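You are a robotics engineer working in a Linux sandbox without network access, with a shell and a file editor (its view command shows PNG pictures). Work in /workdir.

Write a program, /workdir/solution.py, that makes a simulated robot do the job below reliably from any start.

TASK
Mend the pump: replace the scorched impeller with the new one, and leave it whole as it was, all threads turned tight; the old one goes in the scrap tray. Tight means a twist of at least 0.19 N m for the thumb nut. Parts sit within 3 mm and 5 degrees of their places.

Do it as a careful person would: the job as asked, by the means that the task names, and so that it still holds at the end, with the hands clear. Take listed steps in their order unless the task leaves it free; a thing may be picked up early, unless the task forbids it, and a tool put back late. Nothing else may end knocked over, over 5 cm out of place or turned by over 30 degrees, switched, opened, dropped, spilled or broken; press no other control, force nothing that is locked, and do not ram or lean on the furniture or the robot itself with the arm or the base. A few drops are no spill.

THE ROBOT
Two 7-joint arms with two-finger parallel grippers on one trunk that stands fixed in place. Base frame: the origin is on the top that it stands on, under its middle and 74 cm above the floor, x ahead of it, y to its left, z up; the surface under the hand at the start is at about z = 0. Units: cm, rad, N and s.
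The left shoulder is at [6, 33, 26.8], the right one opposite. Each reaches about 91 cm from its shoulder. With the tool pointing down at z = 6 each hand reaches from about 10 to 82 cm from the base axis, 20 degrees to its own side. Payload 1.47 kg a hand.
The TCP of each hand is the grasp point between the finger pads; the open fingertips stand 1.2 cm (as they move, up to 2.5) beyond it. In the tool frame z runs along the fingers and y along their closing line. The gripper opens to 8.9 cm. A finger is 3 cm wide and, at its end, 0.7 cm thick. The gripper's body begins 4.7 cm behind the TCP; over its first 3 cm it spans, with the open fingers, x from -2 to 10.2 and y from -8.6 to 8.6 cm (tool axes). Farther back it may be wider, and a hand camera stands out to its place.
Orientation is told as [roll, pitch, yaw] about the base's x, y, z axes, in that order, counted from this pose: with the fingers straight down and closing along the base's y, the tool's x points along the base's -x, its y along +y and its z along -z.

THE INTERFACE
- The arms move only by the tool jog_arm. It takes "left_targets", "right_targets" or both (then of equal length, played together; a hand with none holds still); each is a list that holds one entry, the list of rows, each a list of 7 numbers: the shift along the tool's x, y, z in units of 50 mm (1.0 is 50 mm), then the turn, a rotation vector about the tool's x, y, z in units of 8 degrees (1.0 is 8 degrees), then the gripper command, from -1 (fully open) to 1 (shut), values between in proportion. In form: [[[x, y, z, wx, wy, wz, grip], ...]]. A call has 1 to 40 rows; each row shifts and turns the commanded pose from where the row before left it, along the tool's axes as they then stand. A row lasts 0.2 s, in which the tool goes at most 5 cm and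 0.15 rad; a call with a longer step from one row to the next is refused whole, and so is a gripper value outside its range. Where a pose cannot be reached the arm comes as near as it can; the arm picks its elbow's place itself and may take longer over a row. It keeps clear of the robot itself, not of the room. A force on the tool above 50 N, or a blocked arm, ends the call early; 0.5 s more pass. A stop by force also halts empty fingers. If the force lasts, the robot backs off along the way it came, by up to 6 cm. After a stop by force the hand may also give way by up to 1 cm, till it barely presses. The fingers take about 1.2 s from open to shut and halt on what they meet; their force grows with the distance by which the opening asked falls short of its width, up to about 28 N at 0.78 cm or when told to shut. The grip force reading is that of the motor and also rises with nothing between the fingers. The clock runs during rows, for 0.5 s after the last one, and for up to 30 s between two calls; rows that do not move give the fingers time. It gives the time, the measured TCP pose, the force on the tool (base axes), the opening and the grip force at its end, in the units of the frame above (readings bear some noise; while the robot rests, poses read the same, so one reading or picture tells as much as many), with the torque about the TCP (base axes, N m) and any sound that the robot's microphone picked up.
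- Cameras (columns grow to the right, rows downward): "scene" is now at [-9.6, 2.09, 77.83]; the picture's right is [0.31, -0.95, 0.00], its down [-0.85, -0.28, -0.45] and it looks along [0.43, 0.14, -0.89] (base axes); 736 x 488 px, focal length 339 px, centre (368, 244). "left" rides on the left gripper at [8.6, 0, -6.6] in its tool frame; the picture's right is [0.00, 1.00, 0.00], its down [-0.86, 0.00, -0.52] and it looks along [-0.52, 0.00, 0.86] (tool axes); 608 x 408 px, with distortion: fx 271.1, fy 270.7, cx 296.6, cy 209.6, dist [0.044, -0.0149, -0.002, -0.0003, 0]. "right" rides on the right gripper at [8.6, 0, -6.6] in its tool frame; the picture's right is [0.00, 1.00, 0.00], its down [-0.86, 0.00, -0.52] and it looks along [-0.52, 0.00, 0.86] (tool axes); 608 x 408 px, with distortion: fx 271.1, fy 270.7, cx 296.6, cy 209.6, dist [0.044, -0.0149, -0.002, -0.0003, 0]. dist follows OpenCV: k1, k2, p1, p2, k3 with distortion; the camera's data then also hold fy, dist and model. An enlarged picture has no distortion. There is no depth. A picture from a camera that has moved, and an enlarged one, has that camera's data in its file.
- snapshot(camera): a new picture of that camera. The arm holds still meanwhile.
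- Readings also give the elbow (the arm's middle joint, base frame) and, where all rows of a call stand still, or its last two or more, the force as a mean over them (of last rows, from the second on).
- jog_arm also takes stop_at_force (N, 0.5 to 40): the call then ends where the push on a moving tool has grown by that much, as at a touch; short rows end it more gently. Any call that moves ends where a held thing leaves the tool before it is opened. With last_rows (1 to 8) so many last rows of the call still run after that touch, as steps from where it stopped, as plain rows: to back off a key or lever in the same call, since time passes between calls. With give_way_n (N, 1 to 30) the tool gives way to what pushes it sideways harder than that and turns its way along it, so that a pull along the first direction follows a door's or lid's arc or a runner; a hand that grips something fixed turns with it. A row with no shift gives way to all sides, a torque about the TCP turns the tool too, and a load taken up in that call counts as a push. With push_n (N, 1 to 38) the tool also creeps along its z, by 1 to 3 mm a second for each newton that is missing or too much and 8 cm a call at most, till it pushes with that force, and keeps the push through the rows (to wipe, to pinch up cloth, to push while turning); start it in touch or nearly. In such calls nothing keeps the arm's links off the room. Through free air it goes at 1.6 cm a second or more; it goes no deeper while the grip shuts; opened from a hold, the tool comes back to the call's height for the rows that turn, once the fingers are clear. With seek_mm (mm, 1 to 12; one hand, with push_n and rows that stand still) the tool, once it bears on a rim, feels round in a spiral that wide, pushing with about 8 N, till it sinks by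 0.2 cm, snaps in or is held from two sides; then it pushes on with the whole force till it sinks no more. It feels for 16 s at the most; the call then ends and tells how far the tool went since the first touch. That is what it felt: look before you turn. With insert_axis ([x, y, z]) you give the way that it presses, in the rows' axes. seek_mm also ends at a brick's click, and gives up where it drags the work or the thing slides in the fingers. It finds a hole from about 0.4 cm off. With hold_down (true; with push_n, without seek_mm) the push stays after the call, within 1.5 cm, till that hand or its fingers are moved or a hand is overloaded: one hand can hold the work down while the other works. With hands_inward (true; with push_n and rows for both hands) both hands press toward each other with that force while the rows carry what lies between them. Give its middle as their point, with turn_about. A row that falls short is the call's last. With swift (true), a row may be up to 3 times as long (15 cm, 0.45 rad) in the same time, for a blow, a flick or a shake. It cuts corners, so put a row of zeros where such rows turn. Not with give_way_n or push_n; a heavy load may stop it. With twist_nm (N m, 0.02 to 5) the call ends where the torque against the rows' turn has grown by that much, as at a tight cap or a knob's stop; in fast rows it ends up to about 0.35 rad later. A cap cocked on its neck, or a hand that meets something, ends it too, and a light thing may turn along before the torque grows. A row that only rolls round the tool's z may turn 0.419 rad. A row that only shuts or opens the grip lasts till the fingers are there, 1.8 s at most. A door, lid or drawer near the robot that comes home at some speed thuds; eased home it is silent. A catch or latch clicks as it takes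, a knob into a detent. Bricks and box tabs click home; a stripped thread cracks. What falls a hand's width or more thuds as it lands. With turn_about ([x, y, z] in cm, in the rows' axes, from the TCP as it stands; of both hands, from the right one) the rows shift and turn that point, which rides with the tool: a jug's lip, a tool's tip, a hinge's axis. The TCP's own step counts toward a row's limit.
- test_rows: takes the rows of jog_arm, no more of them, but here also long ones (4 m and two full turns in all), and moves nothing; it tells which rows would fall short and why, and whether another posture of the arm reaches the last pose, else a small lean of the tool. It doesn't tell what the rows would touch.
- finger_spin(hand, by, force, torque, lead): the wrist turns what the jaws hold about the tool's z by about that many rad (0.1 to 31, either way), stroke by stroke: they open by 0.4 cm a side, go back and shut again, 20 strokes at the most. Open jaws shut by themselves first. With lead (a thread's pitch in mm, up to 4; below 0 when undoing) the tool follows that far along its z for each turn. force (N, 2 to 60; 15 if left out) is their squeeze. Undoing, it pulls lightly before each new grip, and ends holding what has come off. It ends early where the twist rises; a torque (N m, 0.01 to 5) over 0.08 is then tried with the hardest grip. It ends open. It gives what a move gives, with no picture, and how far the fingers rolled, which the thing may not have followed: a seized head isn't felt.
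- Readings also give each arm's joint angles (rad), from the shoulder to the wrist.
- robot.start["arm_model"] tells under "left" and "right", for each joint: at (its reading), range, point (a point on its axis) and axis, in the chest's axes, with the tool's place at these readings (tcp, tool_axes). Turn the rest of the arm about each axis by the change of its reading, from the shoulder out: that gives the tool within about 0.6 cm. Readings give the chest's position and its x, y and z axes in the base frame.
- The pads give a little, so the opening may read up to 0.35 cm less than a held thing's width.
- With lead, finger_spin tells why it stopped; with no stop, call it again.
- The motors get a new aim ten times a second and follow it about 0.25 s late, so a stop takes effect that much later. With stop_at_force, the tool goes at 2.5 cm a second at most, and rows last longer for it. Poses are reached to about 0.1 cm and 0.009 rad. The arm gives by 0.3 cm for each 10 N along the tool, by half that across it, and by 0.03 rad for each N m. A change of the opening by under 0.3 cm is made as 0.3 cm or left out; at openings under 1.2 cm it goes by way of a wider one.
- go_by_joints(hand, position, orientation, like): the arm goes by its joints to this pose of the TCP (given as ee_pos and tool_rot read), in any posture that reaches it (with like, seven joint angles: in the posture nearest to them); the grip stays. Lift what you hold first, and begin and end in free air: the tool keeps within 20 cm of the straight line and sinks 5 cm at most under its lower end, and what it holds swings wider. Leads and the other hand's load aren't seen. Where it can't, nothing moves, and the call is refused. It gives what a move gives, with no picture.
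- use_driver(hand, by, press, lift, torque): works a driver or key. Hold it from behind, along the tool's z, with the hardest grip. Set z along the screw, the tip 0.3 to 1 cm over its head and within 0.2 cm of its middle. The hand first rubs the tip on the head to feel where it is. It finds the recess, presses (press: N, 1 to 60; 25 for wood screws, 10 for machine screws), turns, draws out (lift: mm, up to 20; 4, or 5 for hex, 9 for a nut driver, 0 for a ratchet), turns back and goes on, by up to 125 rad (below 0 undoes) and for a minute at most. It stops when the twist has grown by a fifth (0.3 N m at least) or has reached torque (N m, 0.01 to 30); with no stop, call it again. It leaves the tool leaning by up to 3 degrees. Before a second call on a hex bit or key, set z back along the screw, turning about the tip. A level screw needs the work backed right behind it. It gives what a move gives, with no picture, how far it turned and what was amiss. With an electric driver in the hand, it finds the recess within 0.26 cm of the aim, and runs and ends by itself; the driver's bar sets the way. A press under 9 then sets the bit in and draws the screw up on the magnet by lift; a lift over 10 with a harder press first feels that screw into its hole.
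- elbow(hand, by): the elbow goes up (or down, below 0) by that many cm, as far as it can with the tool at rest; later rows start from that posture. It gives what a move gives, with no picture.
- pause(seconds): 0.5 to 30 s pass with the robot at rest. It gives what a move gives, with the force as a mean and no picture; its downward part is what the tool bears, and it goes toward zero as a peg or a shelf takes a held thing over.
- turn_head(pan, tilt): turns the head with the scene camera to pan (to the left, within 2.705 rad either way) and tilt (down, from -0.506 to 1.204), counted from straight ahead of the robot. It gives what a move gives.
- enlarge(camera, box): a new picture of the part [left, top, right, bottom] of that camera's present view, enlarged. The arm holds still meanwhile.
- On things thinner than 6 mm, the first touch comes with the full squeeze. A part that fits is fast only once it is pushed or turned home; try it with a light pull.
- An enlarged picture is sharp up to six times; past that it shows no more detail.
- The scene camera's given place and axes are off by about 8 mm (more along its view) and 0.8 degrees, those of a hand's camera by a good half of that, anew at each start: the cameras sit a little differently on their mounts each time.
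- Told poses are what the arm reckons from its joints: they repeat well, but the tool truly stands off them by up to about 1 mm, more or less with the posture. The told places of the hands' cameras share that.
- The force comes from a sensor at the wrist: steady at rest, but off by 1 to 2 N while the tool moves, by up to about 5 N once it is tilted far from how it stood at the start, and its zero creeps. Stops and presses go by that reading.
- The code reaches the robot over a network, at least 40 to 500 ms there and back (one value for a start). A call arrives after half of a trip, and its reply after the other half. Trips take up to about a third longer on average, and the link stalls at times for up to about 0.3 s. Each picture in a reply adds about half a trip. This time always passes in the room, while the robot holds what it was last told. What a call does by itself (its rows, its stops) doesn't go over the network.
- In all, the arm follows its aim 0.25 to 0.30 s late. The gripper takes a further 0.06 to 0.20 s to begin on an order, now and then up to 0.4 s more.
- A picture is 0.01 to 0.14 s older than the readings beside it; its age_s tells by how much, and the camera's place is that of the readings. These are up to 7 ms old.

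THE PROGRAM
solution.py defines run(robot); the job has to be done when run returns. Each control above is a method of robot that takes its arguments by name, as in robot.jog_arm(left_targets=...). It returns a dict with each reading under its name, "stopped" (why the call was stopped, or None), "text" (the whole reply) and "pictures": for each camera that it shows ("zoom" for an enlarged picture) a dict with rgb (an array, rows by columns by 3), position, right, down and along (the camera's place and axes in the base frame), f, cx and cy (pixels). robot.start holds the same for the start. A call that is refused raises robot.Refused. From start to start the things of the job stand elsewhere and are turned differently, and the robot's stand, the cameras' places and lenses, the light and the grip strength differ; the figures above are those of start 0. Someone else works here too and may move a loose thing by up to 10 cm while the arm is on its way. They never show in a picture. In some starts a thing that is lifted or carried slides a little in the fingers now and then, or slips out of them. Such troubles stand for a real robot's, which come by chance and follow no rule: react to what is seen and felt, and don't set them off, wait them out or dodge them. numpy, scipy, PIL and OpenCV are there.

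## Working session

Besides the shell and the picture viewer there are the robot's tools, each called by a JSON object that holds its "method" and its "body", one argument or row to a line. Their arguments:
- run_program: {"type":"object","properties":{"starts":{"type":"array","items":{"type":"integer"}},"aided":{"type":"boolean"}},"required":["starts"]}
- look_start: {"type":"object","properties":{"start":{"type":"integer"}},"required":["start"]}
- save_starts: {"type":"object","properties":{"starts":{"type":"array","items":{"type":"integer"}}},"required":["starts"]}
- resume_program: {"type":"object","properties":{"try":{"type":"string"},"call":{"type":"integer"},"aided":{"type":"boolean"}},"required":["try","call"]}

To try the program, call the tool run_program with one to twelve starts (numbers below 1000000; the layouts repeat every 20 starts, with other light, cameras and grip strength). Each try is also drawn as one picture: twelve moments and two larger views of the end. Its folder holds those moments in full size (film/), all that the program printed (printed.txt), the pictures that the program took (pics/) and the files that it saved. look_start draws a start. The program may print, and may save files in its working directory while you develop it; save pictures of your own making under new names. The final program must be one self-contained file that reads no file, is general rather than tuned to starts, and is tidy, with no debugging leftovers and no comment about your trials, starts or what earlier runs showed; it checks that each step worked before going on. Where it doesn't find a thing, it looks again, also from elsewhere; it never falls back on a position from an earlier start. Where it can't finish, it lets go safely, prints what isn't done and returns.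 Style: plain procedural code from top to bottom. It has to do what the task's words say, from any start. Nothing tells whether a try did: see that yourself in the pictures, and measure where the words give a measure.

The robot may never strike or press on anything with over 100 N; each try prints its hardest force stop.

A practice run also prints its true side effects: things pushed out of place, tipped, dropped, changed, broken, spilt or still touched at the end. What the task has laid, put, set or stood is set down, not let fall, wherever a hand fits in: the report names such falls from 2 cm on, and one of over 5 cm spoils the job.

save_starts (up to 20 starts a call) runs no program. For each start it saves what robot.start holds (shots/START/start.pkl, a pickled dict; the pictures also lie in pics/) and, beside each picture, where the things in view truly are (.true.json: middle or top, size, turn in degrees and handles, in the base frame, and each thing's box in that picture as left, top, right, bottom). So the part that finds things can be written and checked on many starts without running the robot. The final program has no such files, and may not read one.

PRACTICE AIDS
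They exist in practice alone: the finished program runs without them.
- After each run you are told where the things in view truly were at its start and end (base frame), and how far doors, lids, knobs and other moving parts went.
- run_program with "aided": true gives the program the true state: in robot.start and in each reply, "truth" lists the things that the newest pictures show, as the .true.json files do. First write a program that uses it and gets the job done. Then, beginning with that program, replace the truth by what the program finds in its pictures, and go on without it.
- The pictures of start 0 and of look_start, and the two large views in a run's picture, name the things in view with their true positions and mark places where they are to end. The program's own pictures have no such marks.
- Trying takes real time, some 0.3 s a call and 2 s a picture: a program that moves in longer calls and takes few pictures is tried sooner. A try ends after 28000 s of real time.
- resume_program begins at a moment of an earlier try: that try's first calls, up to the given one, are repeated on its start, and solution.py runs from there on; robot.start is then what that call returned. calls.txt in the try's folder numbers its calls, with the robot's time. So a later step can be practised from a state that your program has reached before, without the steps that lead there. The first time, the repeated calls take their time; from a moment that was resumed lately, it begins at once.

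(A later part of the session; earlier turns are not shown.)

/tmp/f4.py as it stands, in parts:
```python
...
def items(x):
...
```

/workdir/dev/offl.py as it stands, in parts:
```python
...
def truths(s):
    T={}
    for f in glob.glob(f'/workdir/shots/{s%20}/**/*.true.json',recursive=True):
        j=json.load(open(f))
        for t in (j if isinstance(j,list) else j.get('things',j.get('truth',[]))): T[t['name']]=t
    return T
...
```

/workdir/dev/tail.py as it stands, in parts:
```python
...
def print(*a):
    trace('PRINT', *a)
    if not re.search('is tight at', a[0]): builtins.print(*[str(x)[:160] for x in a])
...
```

```bash
cd /workdir/dev; cat src/50_parts.py
```

```text
# ---------------------------------------------------------------- finding, taking and setting down

def outline_of(job, part):
    return part_points(part.kind, stud_offsets(job) if part is job.cover else ())


def look_at(job, hand, part, base, reach):
    return look(job, hand, base + [0, 0, part.kind.height * 0.7], 2 * (part.kind.reach + reach) + 2)


def fit_standing(job, view, part, base, reach, rise=0.0, upside_down=False):
    """The pose of the part as it stands within reach and rise of base, and the share of its edges that are seen.
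    To a camera whose mount isn't measured, it may seem to stand higher or lower than it does."""
    kind, mount, keyed = part.kind, job.mount[view.camera], part is job.cover
    if upside_down:
        points = rings = ring_points([(0, 0, kind.height - z, radius) for radius, z, _ in [BORE] + kind.cylinders])
    else:
        points = outline_of(job, part)
        rings = ring_points([(0, 0, z, radius) for radius, z in kind.rings + [kind.cylinders[-1][:2]]])
    rise = max(rise, 0 if mount.any() else 0.8)
    pose = best_match(view, mount, rings, [pose_at(base + [0, 0, z]) for z in np.arange(-rise, rise + 0.1, 0.4)], reach)
    if keyed:
        pose = best_match(view, mount, points[-3:], [pose + pose_at(yaw=yaw) for yaw in range(-180, 180)], 0.1)
    pose, share = fit_pose(job, view, points, pose, 0.5, rise, 3 * keyed)
    colour = colour_share(job, view, kind.colour, pose[:3] + [0, 0, kind.height], kind.radius * 0.7)
    trace("sight", part.name, "down" if upside_down else "", pose[:4], share, colour)
    return pose_at(pose[:3] if mount.any() else at_height(pose, base[2]), pose[3]), share * (keyed or colour > 0.25)


def find_near(job, hand, part, base, reach):
    """Whether the part is within reach of base; if so, it is noted how it rests there.
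    Its round edges tell when it stands; where they leave doubt, other ways to rest are tried."""
    kind, view = part.kind, look_at(job, hand, part, base, reach)
    fits = {tilt: fit_standing(job, view, part, base, reach, 1.2 * (base[2] > 1), tilt > 0)
            for tilt in kind.tilts if tilt % 180 == 0}
    tilt = max(fits, key=lambda tilt: fits[tilt][1])
    pose, share = fits[tilt]
    found = resting(pose[:3], pose[3], tilt, [0, 0, kind.height - kind.waist], askew=base[2] > 1)
    if kind is COVER and share < 0.5:
        found = match_overturned_cover(job, view, base, reach + 2) if base[2] < 1 else None
        found = found or match_raised_cover(job, view, base, reach + 2)
    elif kind is not COVER and share < 0.7:
        shape = match_shape(job, view, part, base, reach)
        if shape is not None and shape["tilt"] % 180:
            found = shape
        elif share < (0.64 if shape is None else 0.4):
            found = None
    vars(part).update(found or {})
    return found is not None


def likely_places(job, part):
    """Where the part was last; then where views from ever farther off show something like it,
    and the pump's top."""
    last = job.pump.place if part.place is None else part.place
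    top = at_height(job.pump.place, job.pump.kind.top)
    if part.place is not None:
        yield top if last[2] < 1 and apart(last, top) < 4 else last
    alike = [other for other in job.parts if other is not part and other.where == "bench"
             and other.kind.colour == part.kind.colour and other.place is not None]
    nearby = (survey(job, hand) for hand in HANDS if apart(job.aim[hand][0], last) < 15)
    for view in itertools.chain(nearby, views_around(job)):
        places = [on_floor(job, place) for place in spot_part(job, view, part.kind)
                  if apart(place, job.pump.place) > 4 and apart(place, last) < 45
                  and all(apart(place, other.place) > other.kind.radius for other in alike)]
        yield from sorted(places, key=lambda place: apart(place, last) > 15)[:3]
        if apart(last, top) < 20:
            yield top


def hover(job, point, wanted):
    """Brings the wanted hand, or else the other one, high over a point. Gives that hand, or None.
    It stays nearer the pump where it would come close to something unknown or to the bench's far end."""
    inwards = (job.pump.place - point) / max(apart(point, job.pump.place), 14)
    for shift, hand in itertools.product((0, 7, 14), (wanted, OTHER[wanted])):
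        place = at_height(point + shift * inwards, 0)
        distance, bearing = polar(job, hand, place)
        if not 20 < distance < 72 or read_map(job.headroom, place[None])[0] < 3 or place[0] > BENCH[job.bare][:, 0].max() - 12:
            continue
        rest(job, OTHER[hand])
        swing = present_swing(job, hand)
        for swing in (np.clip(swing, -150, 150), math.copysign(150, swing)):
            poses = route(job, hand, place, swing + bearing - 180)[:-1]
            if can_reach(job, hand, poses):
                break
        follow(job, hand, poses)
        if apart(job.aim[hand][0], place) < 6:
            survey(job, hand)
            return hand
    return None


def locate(job, part, wanted):
    """Finds a loose part from above and notes how it rests."""
    for guess in likely_places(job, part):
        hand = hover(job, guess, wanted)
        if hand and find_near(job, hand, part, guess, 3.8 if guess[2] > 5 else 2.5):
            return
    raise Unfinished(f"the {part.name} was not found")


def ways_to_take(part):
    """Leans, each with the yaws that suit the part (None: any), the best first."""
    if part.tilt % 180 == 0:
        return [(lean, None) for lean in ((part.kind.tipping[0],) if part.tilt else ()) + LEANS]
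    turns = [(0, 180)] if part.kind is COVER else [(0, 180), (90, -90), range(15, 360, 30)]
    return [(part.kind.tipping[0], [part.yaw])] + [(lean, np.add(part.yaw, some)) for lean in LEANS for some in turns]


def approach(job, part, wanted, passed_over):
    """Brings a hand close to a loose part, if possible the wanted one, upright and with room to spare.
    It passes over so many ways that seem to do. Gives the hand with its yaw and lean, or None."""
    for least_gap, hand, (lean, yaws) in itertools.product((0.5, 0.1), (wanted, OTHER[wanted]), ways_to_take(part)):
        stations = [(part.place, part, 0, lean)]
        if part is job.cover and hand == "right" and not (lean or part.tilt or part.askew):
            stations.append((part.home, job.pump, -part.yaw, 0))
        if not roomy_yaws(job, hand, part, stations, least_gap, yaws):
            continue
        rest(job, OTHER[hand])
        if lean:
            rest(job, hand)
        job.opening[hand] = opening_for(hand, part)
        yaw = choose_yaw(job, hand, part, stations, least_gap, yaws)
        passed_over -= yaw is not None
        if yaw is None or passed_over >= 0:
            continue
        place, axes = grasp_pose(part, part.place, yaw, lean)
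        if get_to(job, hand, place - 6 * axes[:, 2], yaw, lean):
            trace("approach", hand, yaw, lean, part.tilt, station_gap(job, hand, part, part.place, part, yaw, lean))
            if hand not in job.wood:
                survey(job, hand)
            return hand, yaw, lean
    return None


def close_on(job, hand, part):
    """Goes in along the fingers and grips the part; notes how it sits in the hand."""
    yaw, lean = tool_angles(job.aim[hand][1])
    place, axes = grasp_pose(part, part.place, yaw, lean)
    move(job, hand, place - 6 * axes[:, 2], axes)
    stopped = move(job, hand, place, step=1, stop_at_force=5)
    if stopped:
        move(job, hand, job.aim[hand][0] - 0.25 * axes[:, 2])
    near = not stopped or (part.where == "bench" and np.linalg.norm(job.aim[hand][0] - place) < 1)
    width = set_fingers(job, hand, 0) if near else 0
    trace("grip", part.name, stopped and np.linalg.norm(job.aim[hand][0] - place), width)
    if not (0.7 if part.tilt else part.kind.width - 0.6) < width < part.kind.width + 1.4:
        let_go(job, hand, part)
        return False
    place, axes = measured_pose(job, hand)
    part.offset = axes.T @ (part.place + part.waist * bool(part.tilt) - place) * [1, 0, 1]
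    part.turn, part.gripped_width = wrap(part.yaw - yaw), width
    job.held = hand, part
    return True


def let_go(job, hand, part):
    """Opens the fingers and draws them back clear of the part."""
    job.held = None
    set_fingers(job, hand, opening_for(hand, part))
    place, axes = job.aim[hand]
    move(job, hand, place - 6 * axes[:, 2], step=2)


def draw_out(job, hand, part, yaw, lean):
    """Draws the held part back the way the hand came, and out from under the pump's lugs."""
    place, axes = job.aim[hand]
    place = place - 6 * axes[:, 2]
    move(job, hand, place, step=1.5)
    distance = apart(part.place, job.pump.place)
    if part.place[2] < 5:
        overlap = max(job.pump.kind.reach + part.kind.reach - distance, 0)
        place = place + at_height(part.place - job.pump.place, 0) * overlap / distance
    move(job, hand, place, tool_axes(yaw, lean), step=1.5)
    part.cant = np.zeros(3)


def make_room(job, part):
    """Looks again at the parts close by this one, which may have been knocked away; if they are
    all still there, it moves the taller ones."""
    crowd = [other for other in job.parts if other is not part and other.where == "bench" and other.place is not None
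             and apart(other.place, part.place) < other.kind.reach + part.kind.reach + 4]
    for other, place in [(other, other.place) for other in crowd]:
        locate(job, other, "right")
        if apart(other.place, place) > 1:
            return
    taller = [other for other in crowd if other.kind.height > part.kind.height]
    if not taller:
        raise Unfinished(f"no hand can get at the {part.name}")
    for other in taller:
        take_from_bench(job, other, "right")
        set_aside(job, "right", other, ["right"])


def stand_up(job, hand, part, lean):
    """Tips the held part towards upright by leaning the hand over, and sets it down. If the hand
    couldn't take it the right way for that, it lays the part on a free spot where it can."""
    first, last = part.kind.tipping
    turn = part.turn if part.tilt % 180 else 0
    if abs(turn) < 14 and lean == first:
        set_aside(job, hand, part, [hand], [(0, last)])
    else:
        set_aside(job, hand, part, {hand, "right"}, [(0, lean), (turn, first)])


def take_from_bench(job, part, wanted):
    """Ends with the part in the wanted hand, held upright; one that rests awkwardly is moved first."""
    misses = 0
    for _ in range(12):
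        locate(job, part, wanted)
        way, tilt = approach(job, part, wanted, max(misses - 1, 0)), part.tilt
        if way is None:
            make_room(job, part)
            continue
        hand, yaw, lean = way
        if not (tilt or part.askew) and (not find_near(job, hand, part, part.place, 1.5) or part.tilt):
            continue
        misses = 0 if close_on(job, hand, part) else misses + 1
        if misses:
            continue
        draw_out(job, hand, part, yaw, lean)
        if tilt:
            stand_up(job, hand, part, lean)
        elif hand != wanted or lean or part.askew:
            set_aside(job, hand, part, {hand, wanted}, [(0, lean)])
        else:
            return
    raise Unfinished(f"the {part.name} could not be picked up")


def lay_over(job, hand, yaw):
    """Lowers the cover's held ear in an arc round its far edge, which bears on the bench;
    the ear turns between the pads."""
    start, axes = job.aim[hand]
    first = math.asin(min(start[2] / COVER.hang, 1))
    for angle in np.linspace(first, math.asin((tip_depth(axes) + 0.3) / COVER.hang), 8)[1:]:
        place = start + COVER.hang * (math.cos(angle) - math.cos(first)) * heading(yaw)
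        stopped = move(job, hand, at_height(place, COVER.hang * math.sin(angle)), step=0.5, stop_at_force=15)
        trace("lay over", job.aim[hand][0], job.now[hand + "_wrist_force"], stopped)
        if stopped:
            return


def set_down(job, hand, part, base, yaw, lean):
    """Lowers the held part till it touches, and lets go. False if it met something on the way."""
    axes = tool_axes(yaw, lean)
    place = base + [0, 0, part.kind.hang if part.tilt else 0] - axes @ part.offset
    above = place + [0, 0, 1.3 + 2 * part.askew]
    if not get_to(job, hand, above + [0, 0, 4.7], yaw, lean) or move(job, hand, above, step=1, stop_at_force=5):
        return False
    lowest = base[2] + tip_depth(axes) if part.tilt else place[2] - 0.6
    move(job, hand, at_height(place, lowest), step=0.1, stop_at_force=2)
    trace("set down", part.name, job.aim[hand][0][2] - place[2], job.aim[hand][0][2] - tip_depth(axes))
    if part is job.cover and part.tilt and lean == COVER.tipping[1]:
        lay_over(job, hand, yaw)
    part.where, part.place = "bench", base
    let_go(job, hand, part)
    return True


def set_aside(job, hand, part, hands, holds=((0, 0),)):
    """Sets the held part on a free spot that these hands can reach, and sees that it is there.
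    holds: the turn and lean of the hand that sets it down, then of one that is to take it again."""
    spots, lean = free_spots(job, part, hands), holds[0][1]
    for least_gap, spot in itertools.product((2.0, 0.5, 0.1), spots):
        yaw = choose_yaw(job, hand, part, [(spot, part, *hold) for hold in holds], least_gap)
        if yaw is not None and set_down(job, hand, part, spot, yaw, lean):
            if lean > 30:
                rest(job, hand)
            if not part.tilt and (lean > 30 or not find_near(job, hand, part, spot, 1.2)):
                locate(job, part, hand)
            return
    raise Unfinished(f"there is no room to set the {part.name} down")
```

```bash
cd /workdir/dev; cat src/60_pump.py src/70_run.py; cat tail.py stress.py mkdev.sh resume.sh
```

```text
# ---------------------------------------------------------------- work on the pump

def find_pump(job):
    """Finds the pump, then measures it and the right hand's camera from several sides."""
    rest(job, "left")
    for view in views_around(job):
        found = spot_pump(job, view)
        if found is None:
            continue
        rest(job, "left")
        get_to(job, "right", at_height(found[0], 33), -90)
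        close = spot_pump(job, survey(job, "right"))
        if close is None:
            continue
        middle, views = close[0], []
        for shift, yaw in (([0, 0, 27], -90), ([0, -6.5, 20], -90), ([5, 0, 19], -90),
                           ([0, 0, 18.5], -170), ([0, 0, 18.5], -255)):
            move(job, "right", middle + shift, tool_axes(yaw))
            views.append(look(job, "right", middle + [0, 0, 12], 20 if shift[2] > 25 else 14))
        values, share = fit_pump(job, views, *close)
        trace("pump", values, share)
        if share > 0.5:
            break
    else:
        raise Unfinished("the pump was not found")
    job.mount["right"] = values[:6]
    job.pump.place = at_height(values[6:8], 0)
    if view.camera == "scene":
        job.mount["scene"][:3] += view.axes.T @ (job.pump.place - found[0])
    for part in job.parts:
        part.home = at_height(job.pump.place, part.kind.seat)
    for nut, angle in zip(job.nuts, values[8:]):
        nut.home = nut.home + STUD_RADIUS * heading(angle)
    for part in job.parts:
        part.place = part.home if part.where == "pump" else None
    for view in views:
        add_to_map(job, view)
    view = survey(job, "scene")
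    job.new.place = next(iter(spot_part(job, view, job.new.kind)), None)
    add_to_map(job, view)


def hover_over_home(job, part, yaw=None):
    if yaw is None:
        yaw = choose_yaw(job, "right", part, [(part.home, job.pump, 0, 0)])
    if yaw is None or not get_to(job, "right", part.home + [0, 0, part.kind.grasp + 6], yaw):
        raise Unfinished(f"the {part.name}'s place on the pump is out of reach")


def is_home(job, part):
    """Seen at a slant from over its place, a part that sits too high seems shifted.
    A nut counts as home anywhere along its thread."""
    pose, share = fit_standing(job, look_at(job, "right", part, part.home, 1.0), part, part.home, 1.0)
    return share > 0.5 and apart(pose[:3], part.home) < (0.8 if part.kind is NUT else 0.25) and abs(pose[3]) < 4


def note_in_pump(job, part, fitted):
    vars(part).update(resting(part.home), where="pump" if fitted else "bench")
    job.pump.kind = CLOSED_PUMP if job.cover.where == "pump" else OPEN_PUMP


def find_dropped(job):
    """Opens the empty hand and sees whether the part has dropped back into its place or elsewhere."""
    hand, part = job.held
    print(f"The {part.name} has slipped out of the hand.")
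    place = job.aim[hand][0]
    let_go(job, hand, part)
    vars(part).update(resting(on_floor(job, place)), where="bench")
    if hand == "right" and apart(place, part.home) < 10 and hover(job, part.home, hand) == hand and is_home(job, part):
        note_in_pump(job, part, True)
        return
    job.pump.kind = CLOSED_PUMP if job.cover.where == "pump" else OPEN_PUMP
    locate(job, part, hand)


def lift_off(job, part):
    """Draws the held part up off its shaft or studs."""
    top = at_height(job.aim["right"][0], part.kind.rim + part.kind.grasp + 1.2)
    for _ in range(3):
        if not move(job, "right", top, step=0.4, stop_at_force=12):
            note_in_pump(job, part, False)
            return True
        ease_sideways(job)
    return False


def force(job):
    return np.array(job.now["right_wrist_force"], float)


def ease_sideways(job):
    """Shifts the hand by as much as the side force bends the arm."""
    move(job, "right", job.aim["right"][0] + np.clip(0.015 * at_height(force(job), 0), -0.15, 0.15))


def take_from_pump(job, part):
    rest(job, "left")
    job.opening["right"] = part.kind.opening
    for _ in range(3):
        hover_over_home(job, part)
        if is_home(job, part) and close_on(job, "right", part):
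            if not lift_off(job, part):
                raise Unfinished(f"the {part.name} is stuck in the pump")
            return
    raise Unfinished(f"the {part.name} could not be taken off the pump")


def remove(job, part):
    """Takes a nut, the cover or the bush off the pump and stands it on the bench."""
    if part.where == "bench":
        take_from_bench(job, part, "right")
    elif part.kind is NUT:
        undo_nut(job, part)
    else:
        take_from_pump(job, part)
    set_aside(job, "right", part, ["right"])


def measure_hold(job, part):
    """Sees how far the part has slid down in the fingers, and how the cover is turned in them.
    False if it doesn't look upright."""
    place, axes = measured_pose(job, "right")
    yaw, mount, keyed = tool_angles(axes)[0], job.mount["right"], part is job.cover
    base, points = place + axes @ part.offset, outline_of(job, part)
    view = look(job, "right", base + [0, 0, part.kind.height * 0.6], 2 * part.kind.reach + 3)
    poses = [pose_at(base + [0, 0, z], yaw + part.turn) for z in np.arange(-0.88, 0.21, 0.04)]
    pose = best_match(view, mount, points[:len(part.kind.rings)], poses, 0)
    if keyed:
        pose = best_match(view, mount, points[-3:], [pose + pose_at(yaw=turn) for turn in np.arange(-20, 20, 0.5)], 0)
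    pose, share = fit_pose(job, view, points, pose, 0.05, 0.3, 3 * keyed)
    trace("hold", part.name, axes.T @ (pose[:3] - base), wrap(pose[3] - yaw - part.turn), share)
    if share > 0.5:
        part.offset = part.offset + axes.T @ (pose[:3] - base) * [keyed, 0, 1]
        part.turn = pose[3] - yaw
    return share > 0.5


def held_base(job, part):
    place, axes = measured_pose(job, "right")
    return place + axes @ part.offset


def aim_held(job, part, base, axes):
    """Brings the held part's underside to base, correcting by the measured pose."""
    move(job, "right", base - axes @ part.offset, axes, step=0.5, stop_at_force=5)
    error = at_height(base - held_base(job, part), 0)
    if np.linalg.norm(error) > 0.06:
        move(job, "right", job.aim["right"][0] + error)


def slide_on(job, part, yaw, depth):
    """Lowers the held part over its shaft or studs down to that height, feeling for the way in."""
    kind = part.kind
    if not get_to(job, "right", at_height(part.home, kind.rim + kind.grasp + 3), yaw):
        return False
    for x, y in FEEL_AROUND:
        if not measure_hold(job, part) and (x or y):
            break
        axes = tool_axes(-part.turn if part is job.cover else yaw)
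        aim_held(job, part, at_height(part.home, kind.rim + 0.8) + axes @ [x, y, 0], axes)
        move(job, "right", job.aim["right"][0] - [0, 0, kind.rim + 1.3 - depth], step=0.1, stop_at_force=3)
        slack = 0.25
        trace("down", part.name, (x, y), at_height(held_base(job, part) - part.home, held_base(job, part)[2] - depth), force(job))
        if held_base(job, part)[2] > depth + slack:
            if "it sank" in (jog(job, "right", still_rows(job, "right", 10), push_n=6, seek_mm=3) or ""):
                slack = 0.5
            job.aim["right"] = measured_pose(job, "right")
            trace("seek", slack, at_height(held_base(job, part) - part.home, held_base(job, part)[2] - depth), force(job))
        base = held_base(job, part)
        if base[2] < depth + slack and apart(base, part.home) < 0.5:
            note_in_pump(job, part, True)
            return True
        if not lift_off(job, part):
            raise Unfinished(f"the {part.name} is stuck in the pump")
    return False


def refit(job, part):
    """Puts the new impeller, the bush or the cover into its place on the pump."""
    for _ in range(5):
        if part.where == "pump":
            return
        take_from_bench(job, part, "right")
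        yaw = -part.turn if part is job.cover else choose_yaw(job, "right", part, [(part.home, job.pump, 0, 0)])
        if yaw is None or not slide_on(job, part, yaw, part.kind.seat):
            set_aside(job, "right", part, ["right"])
            continue
        let_go(job, "right", part)
        hover_over_home(job, part, yaw)
        note_in_pump(job, part, is_home(job, part))
    raise Unfinished(f"the {part.name} would not go into its place")


# ---------------------------------------------------------------- the thumb nuts

def stroke_range(job, nut):
    """The least and the most yaw of the widest arc through which the hand can turn this nut."""
    if nut.arc is None:
        job.opening["right"] = nut.kind.opening
        place = nut.home + [0, 0, nut.kind.grasp]
        first = polar(job, "right", place)[1] - 180 - MAX_SWING
        yaws = [yaw for yaw in first + np.arange(0, 2 * MAX_SWING + 1, 20)
                if clearance(job, place, tool_axes(yaw), nut.kind.opening, job.pump) > 0.5
                and can_reach(job, "right", route(job, "right", place, yaw))]
        arc = max(np.split(yaws, np.flatnonzero(np.diff(yaws) > 21) + 1), key=len)
        if len(arc) < 5:
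            raise Unfinished(f"the hand has no room to turn the {nut.name}")
        nut.arc = arc[0] + 8, arc[-1] - 8
        trace("arc", nut.name, nut.arc)
    return nut.arc


def roll_to(job, nut, yaw):
    """Rows that roll the hand over this nut to that yaw."""
    return roll_rows(job, "right", present_swing(job, "right") - swing_at(job, "right", nut.home, yaw))


def turn_nut(job, nut, yaw, **options):
    """Rolls the held nut to that yaw and counts how far it has risen on its thread."""
    swing = present_swing(job, "right")
    stopped = jog(job, "right", roll_to(job, nut, yaw), **options)
    nut.rise += THREAD_PITCH * (present_swing(job, "right") - swing) / 360
    return stopped


def regrip(job, nut, yaw):
    """Lets go of the nut, rolls back to that yaw and grips again.
    Gives the wrist's upward force and twist with nothing held."""
    job.opening["right"] = nut.kind.opening
    place = nut.home + [0, 0, nut.kind.grasp + np.clip(nut.rise, 0, THREAD_START - nut.kind.seat)]
    upright = rows_through(job, "right", [(place, tool_axes(tool_angles(job.aim["right"][1])[0]))])
    jog(job, "right", still_rows(job, "right", 1) + upright + roll_to(job, nut, yaw))
    unloaded = force(job)[2], job.now["right_torque"][2]
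    set_fingers(job, "right", 0)
    return unloaded


def turn_slowly(job, unloaded, limit, angle):
    """Turns the held nut in small steps, by that angle at most, till its twist at rest reaches
    the limit. Gives the twists felt."""
    twists = [0.0, 0.0]
    for _ in range(0, int(angle), 3):
        jog(job, "right", roll_rows(job, "right", 3) + still_rows(job, "right", 1))
        twists.append(job.now["right_torque"][2] - unloaded)
        if twists[-1] >= limit:
            break
    trace("twists", np.array(twists[2:]))
    return twists


def is_on_thread(job, unloaded):
    """Tries the held nut with a light pull."""
    place, axes = job.aim["right"]
    pull = rows_through(job, "right", [(place + [0, 0, 0.45], axes)], step=0.25)
    jog(job, "right", pull + still_rows(job, "right", 2))
    trace("pull", force(job), unloaded)
    if force(job)[2] - unloaded > -3.5:
        return False
    move(job, "right", place)
    return True


def grip_nut(job, nut, yaw):
    """Takes hold of a nut on its stud. Gives the wrist's upward force and twist with nothing held."""
    job.opening["right"] = nut.kind.opening
    for _ in range(3):
        hover_over_home(job, nut, yaw)
        unloaded = force(job)[2], job.now["right_torque"][2]
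        if close_on(job, "right", nut):
            return unloaded
    raise Unfinished(f"the {nut.name} could not be gripped")


def undo_nut(job, nut):
    """Ends with the nut in the hand, clear of its stud."""
    rest(job, "left")
    least, most = stroke_range(job, nut)
    unloaded = grip_nut(job, nut, (least + most) / 2)[0]
    for _ in range(int(14 * 360 / (most - least))):
        turn_nut(job, nut, most)
        if not is_on_thread(job, unloaded) and lift_off(job, nut):
            trace("undone", nut.name, nut.rise)
            nut.offset = np.array([0, 0, nut.kind.grasp])
            return
        unloaded = regrip(job, nut, least)[0]
    raise Unfinished(f"the {nut.name} does not come off")


def start_nut(job, nut, yaw):
    """Ends with the nut in the hand, resting on the start of its thread."""
    for _ in range(5):
        take_from_bench(job, nut, "right")
        if slide_on(job, nut, yaw, THREAD_START):
            move(job, "right", job.aim["right"][0] - [0, 0, 0.1])
            nut.rise = THREAD_START - nut.kind.seat
            return
        set_aside(job, "right", nut, ["right"])
    raise Unfinished(f"the {nut.name} would not go onto its stud")


def gets_snug(job, nut):
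    """Turns the held nut down, stroke by stroke, till it bears on something."""
    least, most = stroke_range(job, nut)
    for _ in range(int(14 * 360 / (most - least))):
        stopped = turn_nut(job, nut, least, twist_nm=SNUG)
        trace("stroke", nut.rise, force(job), job.now["right_torque"], stopped and stopped[:50])
        unloaded = regrip(job, nut, most)[1]
        if stopped and turn_slowly(job, unloaded, SNUG, 24)[-1] >= SNUG:
            return True
    return False


def run_nut_down(job, nut):
    """A nut that gets snug before it has gone most of its thread is taken off and started anew."""
    yaw = np.mean(stroke_range(job, nut))
    for _ in range(3):
        if nut.where == "pump":
            grip_nut(job, nut, yaw)
        else:
            start_nut(job, nut, yaw)
        snug = gets_snug(job, nut)
        let_go(job, "right", nut)
        trace("snug", snug, nut.rise)
        if snug and nut.rise < 0.27:
            return
        remove(job, nut)
    raise Unfinished(f"the {nut.name} does not run down onto the cover")


def tighten_nut(job, nut):
    """Turns the nut till the wrist feels that it is tight."""
    least, most = stroke_range(job, nut)
    for _ in range(4):
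        unloaded = grip_nut(job, nut, (least + most) / 2)[1]
        twists = turn_slowly(job, unloaded, TIGHT, min((most - least) / 2, 90))
        let_go(job, "right", nut)
        if twists[-1] >= TIGHT or sorted(twists)[-2] >= TIGHT_ENOUGH:
            print(f"The {nut.name} is tight at {max(twists):.2f} N m.")
            return
    raise Unfinished(f"the {nut.name} does not get tight")


# ---------------------------------------------------------------- the scrap tray

def find_tray(job):
    job.tray.place = None
    if not any(job.tray.place is not None for _ in views_around(job)):
        raise Unfinished("the scrap tray was not found")


def way_into_tray(job, hand):
    """A place on the tray's floor, with a yaw and a lean, that this hand can reach; or None."""
    corners = [job.tray.place + 2.2 * heading(job.tray.yaw + turn) for turn in (45, 135, 225, 315)]
    handiest = min(corners, key=lambda corner: abs(polar(job, hand, corner)[0] - 45))
    for base, lean in ((job.tray.place, 0), (handiest, 0), (handiest, 15)):
        base = on_floor(job, base)
        yaw = choose_yaw(job, hand, job.old, [(base, job.old, 0, lean)])
        if yaw is not None:
            return base, yaw, lean
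    return None


def scrap(job, part):
    """Lays the old impeller in the tray; what the right hand can't reach, the left one takes over."""
    if job.tray.place is None:
        find_tray(job)
    if part.where == "pump":
        take_from_pump(job, part)
    for _ in range(6):
        if job.held is None:
            take_from_bench(job, part, "right" if polar(job, "right", job.tray.place)[0] < 60 else "left")
        hand = job.held[0]
        way = way_into_tray(job, hand)
        if way is None:
            set_aside(job, hand, part, HANDS)
            take_from_bench(job, part, OTHER[hand])
            continue
        base, yaw, lean = way
        follow(job, hand, route(job, hand, base, yaw, lean)[:-1])
        expected, view = job.tray.place, survey(job, hand)
        trace("tray", hand, way, job.tray.place, colour_share(job, view, "gold", base, 2.5))
        if apart(job.tray.place, expected) > 1.5:
            continue
        if colour_share(job, view, "gold", base, 2.5) < 0.8:
            set_aside(job, hand, part, HANDS)
            find_tray(job)
        elif set_down(job, hand, part, base, yaw, lean) and lies_in_tray(job, hand, part):
            part.where = "tray"
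            return
    raise Unfinished("the old impeller could not be laid in the tray")


def lies_in_tray(job, hand, part):
    move(job, hand, at_height(job.aim[hand][0], TRAVEL_HEIGHT))
    return any(outside_tray(job, place) < -1 for place in spot_part(job, survey(job, hand), part.kind))


# ---------------------------------------------------------------- the job

def new_part(name, kind, where):
    """where: pump, tray, or bench for one that is loose. home: its place in the pump.
    offset, turn and gripped_width tell how it sits in the hand; arc and rise are a nut's."""
    part = SimpleNamespace(name=name, kind=kind, where=where, home=None, offset=None, turn=0.0,
                           gripped_width=0.0, arc=None, rise=0.0, **resting((0, 0, 0)))
    part.place = None
    return part


def new_job(robot):
    job = SimpleNamespace(
        robot=robot, now=dict(robot.start), held=None, bumps=0, wood={},
        bare=np.zeros(BENCH.shape[:2], bool), room=np.zeros(BENCH.shape[:2]), headroom=np.zeros(BENCH.shape[:2]),
        mount={camera: np.zeros(6) for camera in (*HANDS, "scene")},
        pump=SimpleNamespace(place=None, kind=CLOSED_PUMP), tray=SimpleNamespace(place=None, yaw=0.0),
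        nuts=[new_part(f"{order} thumb nut", NUT, "pump") for order in ("first", "second", "third")],
        cover=new_part("cover", COVER, "pump"), bush=new_part("thrust bush", BUSH, "pump"),
        old=new_part("old impeller", OLD_IMPELLER, "pump"), new=new_part("new impeller", NEW_IMPELLER, "bench"))
    job.parts = [*job.nuts, job.cover, job.bush, job.old, job.new]
    models = robot.start["arm_model"]
    job.first_pose = {hand: measured_pose(job, hand) for hand in HANDS}
    job.first_view = {camera: make_view(camera, picture) for camera, picture in robot.start["pictures"].items()}
    job.aim = dict(job.first_pose)
    job.opening = {hand: FULL_OPENING for hand in HANDS}
    job.shoulder = {hand: np.array(models[hand]["point"][0][:2], float) for hand in HANDS}
    job.wrist_sense = {hand: np.sign(models[hand]["axis"][6][2]) for hand in HANDS}
    return job


def carry_out(job, step, *parts):
    """Does a step. After a slip it finds the part and takes the step up again."""
    for _ in range(6):
        try:
            return step(job, *parts)
        except Slipped:
            find_dropped(job)
    raise Unfinished("the part keeps slipping out of the hand")


def clear_hands(job):
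    """Lets go of what a hand still holds, on the pump or on the bench, and moves both arms away."""
    if job.held:
        hand, part = job.held
        try:
            if part.where == "bench":
                set_aside(job, hand, part, [hand])
        except (Unfinished, Slipped, job.robot.Refused):
            if job.held:
                job.held = None
                move(job, hand, at_height(job.aim[hand][0], 2), step=0.5, stop_at_force=3)
        let_go(job, hand, part)
    for hand in HANDS:
        try:
            rest(job, hand)
        except job.robot.Refused as refusal:
            print(f"The {hand} arm stays where it is: {refusal}")


def list_steps(job):
    return [("find the pump", find_pump),
            *[(f"take off the {part.name}", remove, part) for part in (*job.nuts, job.cover, job.bush)],
            ("lay the old impeller in the scrap tray", scrap, job.old),
            *[(f"fit the {part.name}", refit, part) for part in (job.new, job.bush, job.cover)],
            *[(f"run the {nut.name} down", run_nut_down, nut) for nut in job.nuts],
            *[(f"tighten the {nut.name}", tighten_nut, nut) for nut in job.nuts]]


def run(robot):
    job = new_job(robot)
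    steps = list_steps(job)
    for index, (_, step, *parts) in enumerate(steps):
        try:
            carry_out(job, step, *parts)
        except (Unfinished, robot.Refused) as trouble:
            print(f"Stopped: {trouble}. Not done: " + "; ".join(name for name, *_ in steps[index:]) + ".")
            break
    else:
        print("The pump is mended and the old impeller lies in the scrap tray.")
    clear_hands(job)


# ---- development only
import zlib, base64, builtins, pickle, re, traceback
np.set_printoptions(precision=2, suppress=True, linewidth=250)
_J = {}
def trace(*a):
    job = _J.get('job')
    with open('log.txt', 'a') as f:
        builtins.print(f"[{_J.get('n',0)} {job.now['time']:.0f}s]" if job else '', *[round(x, 2) if isinstance(x, float) else x for x in a], file=f)
def print(*a):
    trace('PRINT', *a)
    if not re.search('is tight at', a[0]): builtins.print(*[str(x)[:160] for x in a])
_call = call
def call(job, control, **k):
    _J['n'] = _J.get('n', 0) + 1
    r = _call(job, control, **k)
    if r.get('stopped') and not re.search('by as much as was asked|torque grew|it sank', r['stopped']): trace('STOP', r['stopped'][:200])
    for l in r.get('text', '').split('\n'):
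        if re.search('sound|thud|crack|click|heard|short', l): trace('TEXT', l[:200])
    return r
_can = can_reach
def can_reach(*a):
    _J['t'] = _J.get('t', 0) + 1; _J['n'] = _J.get('n', 0) + 1
    return _can(*a)
_new_job = new_job
def new_job(robot):
    if 'RESUME' in globals():
        d = pickle.loads(zlib.decompress(base64.b64decode(RESUME[1]))); _J['n'] = d.pop('n')
        _J['job'] = SimpleNamespace(robot=robot, **d)
        for part in d['parts']:
            part.kind = next(k for k in (NUT, COVER, BUSH, NEW_IMPELLER, OLD_IMPELLER) if k.colour == part.kind.colour and k.seat == part.kind.seat)
            for k, v in vars(new_part('', NUT, '')).items():
                if not hasattr(part, k): setattr(part, k, v)
        d['pump'].kind = CLOSED_PUMP if d['cover'].where == 'pump' else OPEN_PUMP; _J['job'].bumps = 0
        if 'headroom' not in d: _J['job'].headroom = d['room']
    else: _J['job'] = _new_job(robot)
    return _J['job']
_list = list_steps
def list_steps(job):
    def w(i, name, f):
        def g(job, *p):
            trace('=====', i, name, 'tests', _J.get('t', 0))
            d = {k: v for k, v in vars(job).items() if k != 'robot'}
            d['now'] = {k: v for k, v in job.now.items() if k != 'pictures'}; d['n'] = _J.get('n', 0)
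            d['first_view'] = {c: SimpleNamespace(**{**vars(v), 'rgb': np.zeros(v.rgb.shape[:2], bool)}) for c, v in job.first_view.items()}
            again = _J.setdefault('again', {}); again[i] = again.get(i, -1) + 1
            open(f'state{i}' + 'r' * again[i] + '.pkl', 'wb').write(zlib.compress(pickle.dumps(d)))
            try:
                if job.held and 'RESUME' in globals() and not _J.get('res'): _J['res'] = 1; find_dropped(job)
                return f(job, *p)
            except (Unfinished, Slipped, job.robot.Refused): raise
            except Exception: trace(traceback.format_exc()); raise
        return g
    return [(n, w(i, n, f), *p) for i, (n, f, *p) in enumerate(_list(job))][RESUME[0] if 'RESUME' in globals() else 0:globals().get('UNTIL', 99)]
_look = look
def look(*a):
    v = _look(*a); _J['pic'] = _J['n']; return v
_fd = find_dropped
def find_dropped(job):
    trace('SLIP at', job.aim[job.held[0]][0], 'width', job.now[job.held[0] + '_width'])
    d = {k: v for k, v in vars(job).items() if k != 'robot'}
    d['now'] = {k: v for k, v in job.now.items() if k != 'pictures'}; d['n'] = _J.get('n', 0)
    d['first_view'] = {c: SimpleNamespace(**{**vars(v), 'rgb': np.zeros(v.rgb.shape[:2], bool)}) for c, v in job.first_view.items()}
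    open(f'stateslip{d["n"]}.pkl', 'wb').write(zlib.compress(pickle.dumps(d)))
    part = job.held[1]
    _fd(job)
    trace('FOUND', part.name, part.where, part.place, part.tilt)
# ---- stress test: lets parts go in mid-carry
import random
_jog = jog
_ST = {}
def jog(job, hand, rows, **o):
    if job.held and job.held[0] == hand and not o:
        part = job.held[1]
        rng = _ST.setdefault('rng', random.Random(int(job.first_view['scene'].origin[0] * 1000) + SEED))
        key = 'nut' if part.kind is NUT else part.name.split()[-1]
        if _ST.get(part.name, 0) < MAXDROP and not part.tilt:
            for k, row in enumerate(rows):
                if rng.random() < np.linalg.norm(row[:3]) * 5 / STRESS[key]:
                    _ST[part.name] = _ST.get(part.name, 0) + 1
                    k = max(k - 1, 0)
                    job.opening[hand] = min(part.gripped_width + 1.2, 8.9)
                    g = grip_command(job.opening[hand])
                    _jog(job, hand, rows[:k] + [r[:6] + [g] for r in rows[k:k + 3]])
                    trace('INJECT', part.name)
                    raise Slipped
    return _jog(job, hand, rows, **o)
#!/bin/sh
cd /workdir; cat dev/src/*.py dev/tail.py $1 > solution.py; python -c "import solution" && wc -l solution.py
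#!/bin/sh
# resume.sh rundir state step [until]
cd /workdir; python - "$@" <<'P' > /tmp/res.py
import sys,base64,zlib,pickle
b=open(f'/workdir/runs/{sys.argv[1]}/state{sys.argv[2]}.pkl','rb').read()
print(f'RESUME=({sys.argv[3]},{base64.b64encode(b)!r})')
if len(sys.argv)>4: print('UNTIL='+sys.argv[4])
print('resume at call',pickle.loads(zlib.decompress(b))['n'],file=sys.stderr)
P
dev/mkdev.sh /tmp/res.py
```

```bash
cd /workdir; ls runs | tail -12; cat dev/L dev/T; d=$(ls -d runs/043*411*); echo $d; sed -n '355,375p' $d/calls.txt | cut -c1-260; grep -n "STOP" $d/log.txt | cut -c1-300
```

```text
040_start410
040_start411
041_start411
042_start408
043_start400
043_start403
043_start404
043_start406
043_start408
043_start409
043_start410
043_start411
#!/bin/sh
grep -v -E '\] (pull|arc|undone|stroke|twists) ' /workdir/runs/$1*/log.txt | sed -E 's/ +/ /g; s/thumb //; s/np.float64//g' | cut -c1-${2:-140}
#!/bin/sh
# log after the last slip
/workdir/dev/L $1 ${3:-125} | tac | sed '/SLIP/q' | tac | grep -v ' down \[\|shape 0.78\|has slipped' | head -${2:-14}
runs/043_start411
355 552.1 s jog_arm
356 555.3 s jog_arm
357 557.0 s jog_arm
358 558.7 s jog_arm
359 560.0 s jog_arm
360 560.3 s test_rows
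361 561.9 s jog_arm
362 562.0 s enlarge
363 562.5 s enlarge
364 567.7 s enlarge
365 573.7 s jog_arm
366 574.7 s go_by_joints
367 574.9 s test_rows
368 583.6 s jog_arm
369 585.8 s jog_arm
370 594.5 s jog_arm
371 596.6 s go_by_joints
372 596.8 s test_rows
373 599.7 s jog_arm
374 599.9 s enlarge
375 600.3 s enlarge
120:[369 586s] STOP stopped in row 8 (left hand): the force on the tool passed its limit at 50 N (the readings are from after the stop); the commanded pose is now the measured one
```

```bash
cd /workdir; d=$(ls -d runs/043*403*); echo $d; sed -n '560,575p' $d/calls.txt | cut -c1-260; grep -n "STOP" $d/log.txt | cut -c1-300; cat dev/offl.py dev/pics.py
```

```text
runs/043_start403
560 991.9 s jog_arm
561 993.9 s jog_arm
562 995.0 s jog_arm
563 995.5 s enlarge
564 997.0 s test_rows
565 999.6 s jog_arm
566 1001.0 s jog_arm
567 1002.4 s jog_arm
568 1003.0 s test_rows
569 1004.9 s jog_arm
570 1006.7 s jog_arm
571 1007.4 s test_rows
572 1012.6 s jog_arm
573 1013.9 s jog_arm
574 1015.3 s jog_arm
575 1015.8 s test_rows
188:[570 1007s] STOP stopped in row 2 (left hand): the force on the tool passed its limit at 50 N (the readings are from after the stop); the commanded pose is now the measured one
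import sys,glob,json,types,pickle,time,numpy as np,cv2
src=''.join(open(f).read() for f in sorted(glob.glob('/workdir/dev/src/*.py')))
exec(compile(src,'main','exec'))
def ld(f,camera):
    d=json.load(open(f[:-4]+'.json')); d['rgb']=cv2.imread(f)[:,:,::-1].copy(); v=make_view(camera,d); v.file=f; return v
def newjob(): return SimpleNamespace(mount={c:np.zeros(6) for c in ('scene','left','right')},wood={})
def truths(s):
    T={}
    for f in glob.glob(f'/workdir/shots/{s%20}/**/*.true.json',recursive=True):
        j=json.load(open(f))
        for t in (j if isinstance(j,list) else j.get('things',j.get('truth',[]))): T[t['name']]=t
    return T
def draw(v,px,col=(0,255,0),im=None):
    im=v.rgb.astype(np.uint8).copy() if im is None else im
    for u,w in px.reshape(-1,2):
        if abs(u)<5000 and abs(w)<5000: cv2.circle(im,(int(round(u*16)),int(round(w*16))),10,col,-1,cv2.LINE_AA,4)
    return im
def sheet(ims,cols,out='/tmp/a.png',sc=1):
    ims=[cv2.resize(i,(int(608*sc),int(410*sc)),interpolation=cv2.INTER_AREA) for i in ims]
    while len(ims)%cols: ims.append(np.zeros_like(ims[0]))
    cv2.imwrite(out,np.vstack([np.hstack(ims[i:i+cols]) for i in range(0,len(ims),cols)])[:,:,::-1])
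import zlib
def state(run,i):
    d=glob.glob(f'/workdir/runs/{run}*')[0]; return SimpleNamespace(**pickle.loads(zlib.decompress(open(f'{d}/state{i}.pkl','rb').read())))
def pic(run,n,camera='right'): return ld(glob.glob(f'/workdir/runs/{run}*/pics/{n:03d}_zoom.png')[0],camera)
def trace(*a): print(*a)
np.set_printoptions(precision=2,suppress=True,linewidth=200)
sys.path.insert(0,'/workdir/dev'); from pics import files
def at(run,c,camera='right'): return ld(files(run)[c],camera)
# pics.py cols scale run:call,call ... -> /tmp/a.png
import sys,glob,cv2,numpy as np
def files(run):
    d=glob.glob(f'/workdir/runs/{run}*')[0]
    calls=[int(l.split()[0]) for l in open(d+'/calls.txt') if 'enlarge' in l]
    fs=sorted(glob.glob(d+'/pics/*_zoom.png'),key=lambda f:int(f.split('/')[-1].split('_')[0]))
    return dict(zip(calls[-len(fs):],fs))
if __name__=='__main__':
    cols,sc=int(sys.argv[1]),float(sys.argv[2]); ims=[]
    for a in sys.argv[3:]:
        run,cs=a.split(':'); F=files(run)
        for c in cs.split(','):
            k=min(F,key=lambda k:abs(k-int(c)))
            im=cv2.resize(cv2.imread(F[k]),(int(608*sc),int(408*sc)),interpolation=cv2.INTER_AREA)
            cv2.putText(im,f'{run[-3:]}:{k}',(3,14),0,0.5,(0,255,255),1); ims.append(im)
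    while len(ims)%cols: ims.append(ims[0]*0)
    cv2.imwrite('/tmp/a.png',np.vstack([np.hstack(ims[i:i+cols]) for i in range(0,len(ims),cols)]))
```

```bash
cd /workdir; sed -n '105,126p' runs/043_start411/log.txt | cut -c1-200; echo; sed -n '178,196p' runs/043_start403/log.txt | cut -c1-200; ls runs/043_start411 runs/043_start411/film; python dev/pics.py 3 0.8 043_start411:362,364,374 043_start403:563,580,590
```

```text
[326 508s] sight cover  [ 27.71  -2.56  -0.37 -16.05] 0.64 0.62
[330 513s] approach right 114.5 0 0 3.29
[331 513s] sight cover  [ 27.58  -2.44  -0.37 -16.1 ] 0.48 0.47
[331 513s] overturned cover [  28.17   -3.84    3.37   57.81 -117.95  -42.55] 0.4
[331 513s] raised cover [27.64 -2.59  4.54  0.    0.19  0.93] 0.93
[334 524s] grip cover None 2.92
[342 541s] set down cover -0.17 2.25
[345 544s] sight cover  [ 30.52 -18.8    0.   -39.91] 0.73 0.42
[349 546s] sight cover  [ 30.57 -18.82   0.   -39.9 ] 0.71 0.6
[353 551s] approach right 89.99 0 0 4.71
[354 551s] sight cover  [ 30.54 -18.78   0.   -39.84] 0.73 0.43
[357 557s] grip cover None 0.0
[363 562s] sight cover  [ 30.   -16.99   0.   111.68] 0.14 0.0
[363 562s] overturned cover [ 27.05 -20.76   3.97   7.12   3.36 125.42] 0.23
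[363 562s] raised cover [ 29.03 -15.96   7.59  -0.    -3.95   9.56] 0.21
[369 586s] STOP stopped in row 8 (left hand): the force on the tool passed its limit at 50 N (the readings are from after the stop); the commanded pose is now the measured one
[375 600s] sight cover  [ 22.76 -25.19  -0.   -39.95] 0.77 0.6
[379 605s] approach right 250.0 0 0 4.19
[380 605s] sight cover  [ 22.76 -25.13  -0.   -39.96] 0.8 0.47
[383 612s] grip cover None 2.92
[391 628s] set down cover -0.03 2.52
[394 631s] sight cover  [34.3  15.21  0.   70.18] 0.71 0.47

[540 948s] approach right 98.04 0 0 0.55
[541 948s] sight thrust bush  [26.65 -6.22  0.   -0.  ] 0.72 0.01
[541 948s] shape 0.78 None
[545 951s] sight thrust bush  [26.52 -6.01  0.   -0.  ] 0.83 0.0
[545 951s] shape 0.78 None
[550 956s] sight thrust bush  [ 32.37 -12.55   0.    -0.  ] 0.68 0.32
[550 956s] shape 0.78 None
[556 984s] approach left -14.93 0 0 0.61
[557 984s] sight thrust bush  [ 31.41 -12.54   1.1    0.  ] 0.83 0.67
[560 992s] grip thrust bush None 1.77
[570 1007s] STOP stopped in row 2 (left hand): the force on the tool passed its limit at 50 N (the readings are from after the stop); the commanded pose is now the measured one
[576 1018s] INJECT thrust bush
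[576 1018s] SLIP at [14.16 -8.49 16.05] width 3.0
[576 1018s] PRINT The thrust bush has slipped out of the hand.
[582 1022s] sight thrust bush  [15.4  -8.2   0.59  0.  ] 0.1 0.0
[582 1022s] shape 0.78 None
[587 1027s] sight thrust bush  [ 8.57 -1.95 -0.64  0.  ] 0.45 0.08
[587 1027s] shape 0.78 None
[591 1031s] sight thrust bush  [ 7.84 -8.41 -0.47 -0.  ] 0.14 1.0
runs/043_start411:
calls.txt
film
film.png
log.txt
pics
printed.txt
solution.py
state0.pkl
state1.pkl
state2.pkl
state3.pkl
state3r.pkl
state4.pkl
state4r.pkl
state4rr.pkl
state5.pkl
state5r.pkl
stateslip231.pkl
stateslip275.pkl
stateslip307.pkl
stateslip405.pkl

runs/043_start411/film:
00_0s.png
01_39s.png
02_65s.png
03_100s.png
04_129s.png
05_181s.png
06_228s.png
07_320s.png
08_398s.png
09_555s.png
10_654s.png
11_738s.png
```

View /tmp/a.png

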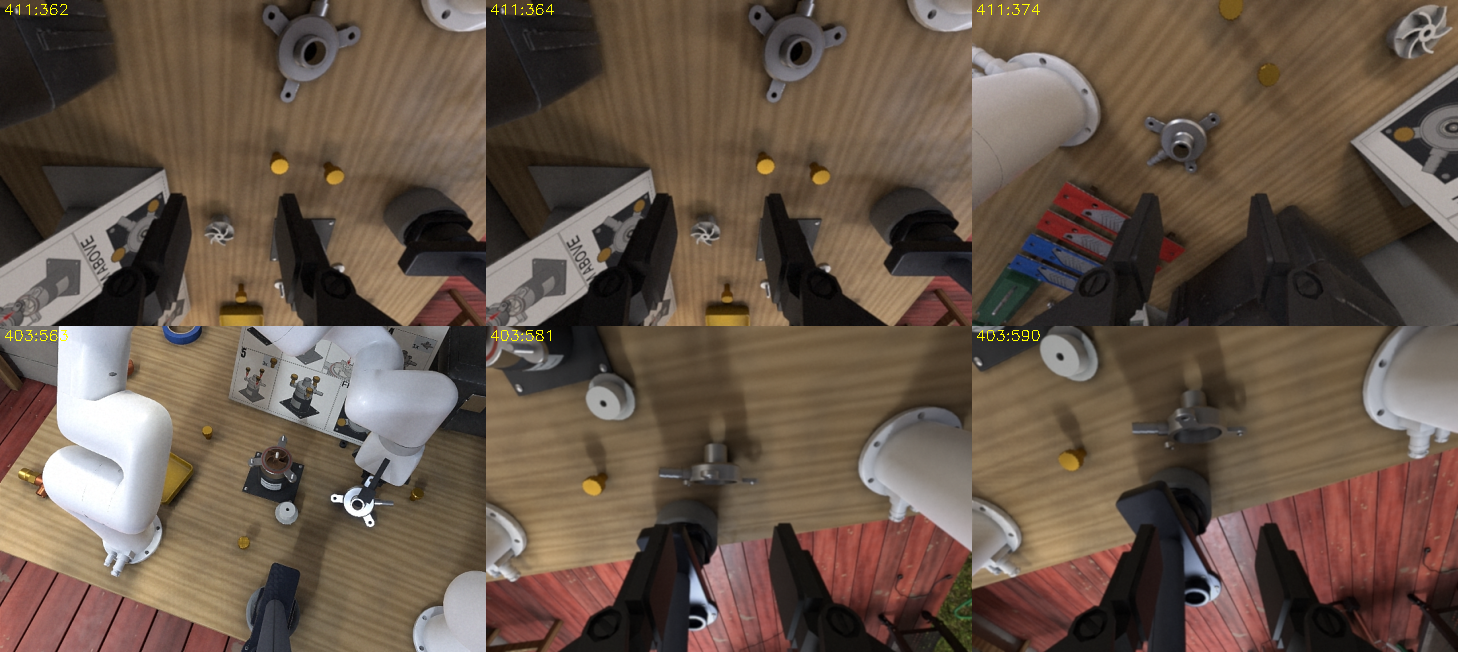

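```bash
cd /workdir/dev; cat ed.py; cat > /tmp/t.py <<'E'
exec(open('/workdir/dev/offl.py').read())
S={}
for s in range(20):
    for n,t in truths(s).items():
        S.setdefault(n,set()).add(tuple(np.round(t.get('size',[0]),1)))
for n,v in S.items(): print(n,[tuple(float(x) for x in a) for a in list(v)[:3]])
E
python /tmp/t.py; ./T 043_start404 12; python pics.py 3 0.8 043_start404:396,400,404,410,420,440
```

```text
H,M,V,R,PA,PU,RU=['/workdir/dev/src/'+f for f in ('10_head.py','20_motion.py','30_vision.py','40_room.py','50_parts.py','60_pump.py','70_run.py')]
def sub(f, a, b, n=1):
    s=open(f).read()
    assert s.count(a)==n, (f, a, s.count(a))
    open(f,'w').write(s.replace(a,b))
def between(f, a, b, new):
    s=open(f).read(); i=s.index(a); j=s.index(b,i+1) if b else len(s)
    open(f,'w').write(s[:i]+new+s[j:])
new impeller [(4.8, 4.8, 3.7)]
pump cover [(12.2, 10.0, 4.7)]
thumb nut [(2.5, 2.5, 3.3)]
scrap [(12.4, 10.4)]
pump leaflet [(42.0, 19.3, 26.5)]
masking tape [(11.2, 11.2, 2.5)]
copper elbow [(4.3, 4.3, 2.7)]
scrap tray [(13.0, 11.0, 2.5)]
thrust bush [(1.7, 1.7, 1.0)]
scorched impeller [(4.8, 4.8, 3.7)]
outlet fitting [(6.2, 8.4, 2.7)]
tool box lid [(0.0,)]
[392 593s] SLIP at [31.37 11. 18.4 ] width 4.09
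[398 596s] sight cover [ 29.44 9.99 0. -176.05] 0.16 0.57
[398 596s] overturned cover [ 26.92 10.6 4.92 188.9 79.55 125.51] 0.35
[398 596s] raised cover [27.78 10.31 2.77 0. 18.01 19.92] 0.5
[403 604s] sight cover [28.11 10.97 0. 62.6 ] 0.27 0.82
[403 604s] overturned cover [ 26.66 10.79 4.45 85.96 57.65 125. ] 0.84
[403 604s] FOUND cover bench [26.66 10.79 0. ] 138
[403 604s] ===== 4 take off the cover tests 53
[407 610s] sight cover [ 28.17 11.23 0. -54.33] 0.29 0.82
[407 610s] overturned cover [ 26.7 10.76 4.45 85.89 57.78 124.9 ] 0.85
[411 617s] sight second nut [15.9 5.56 0. -0. ] 0.75 1.0
[415 620s] sight third nut [29.87 8.17 -0. 0. ] 0.15 0.0
```

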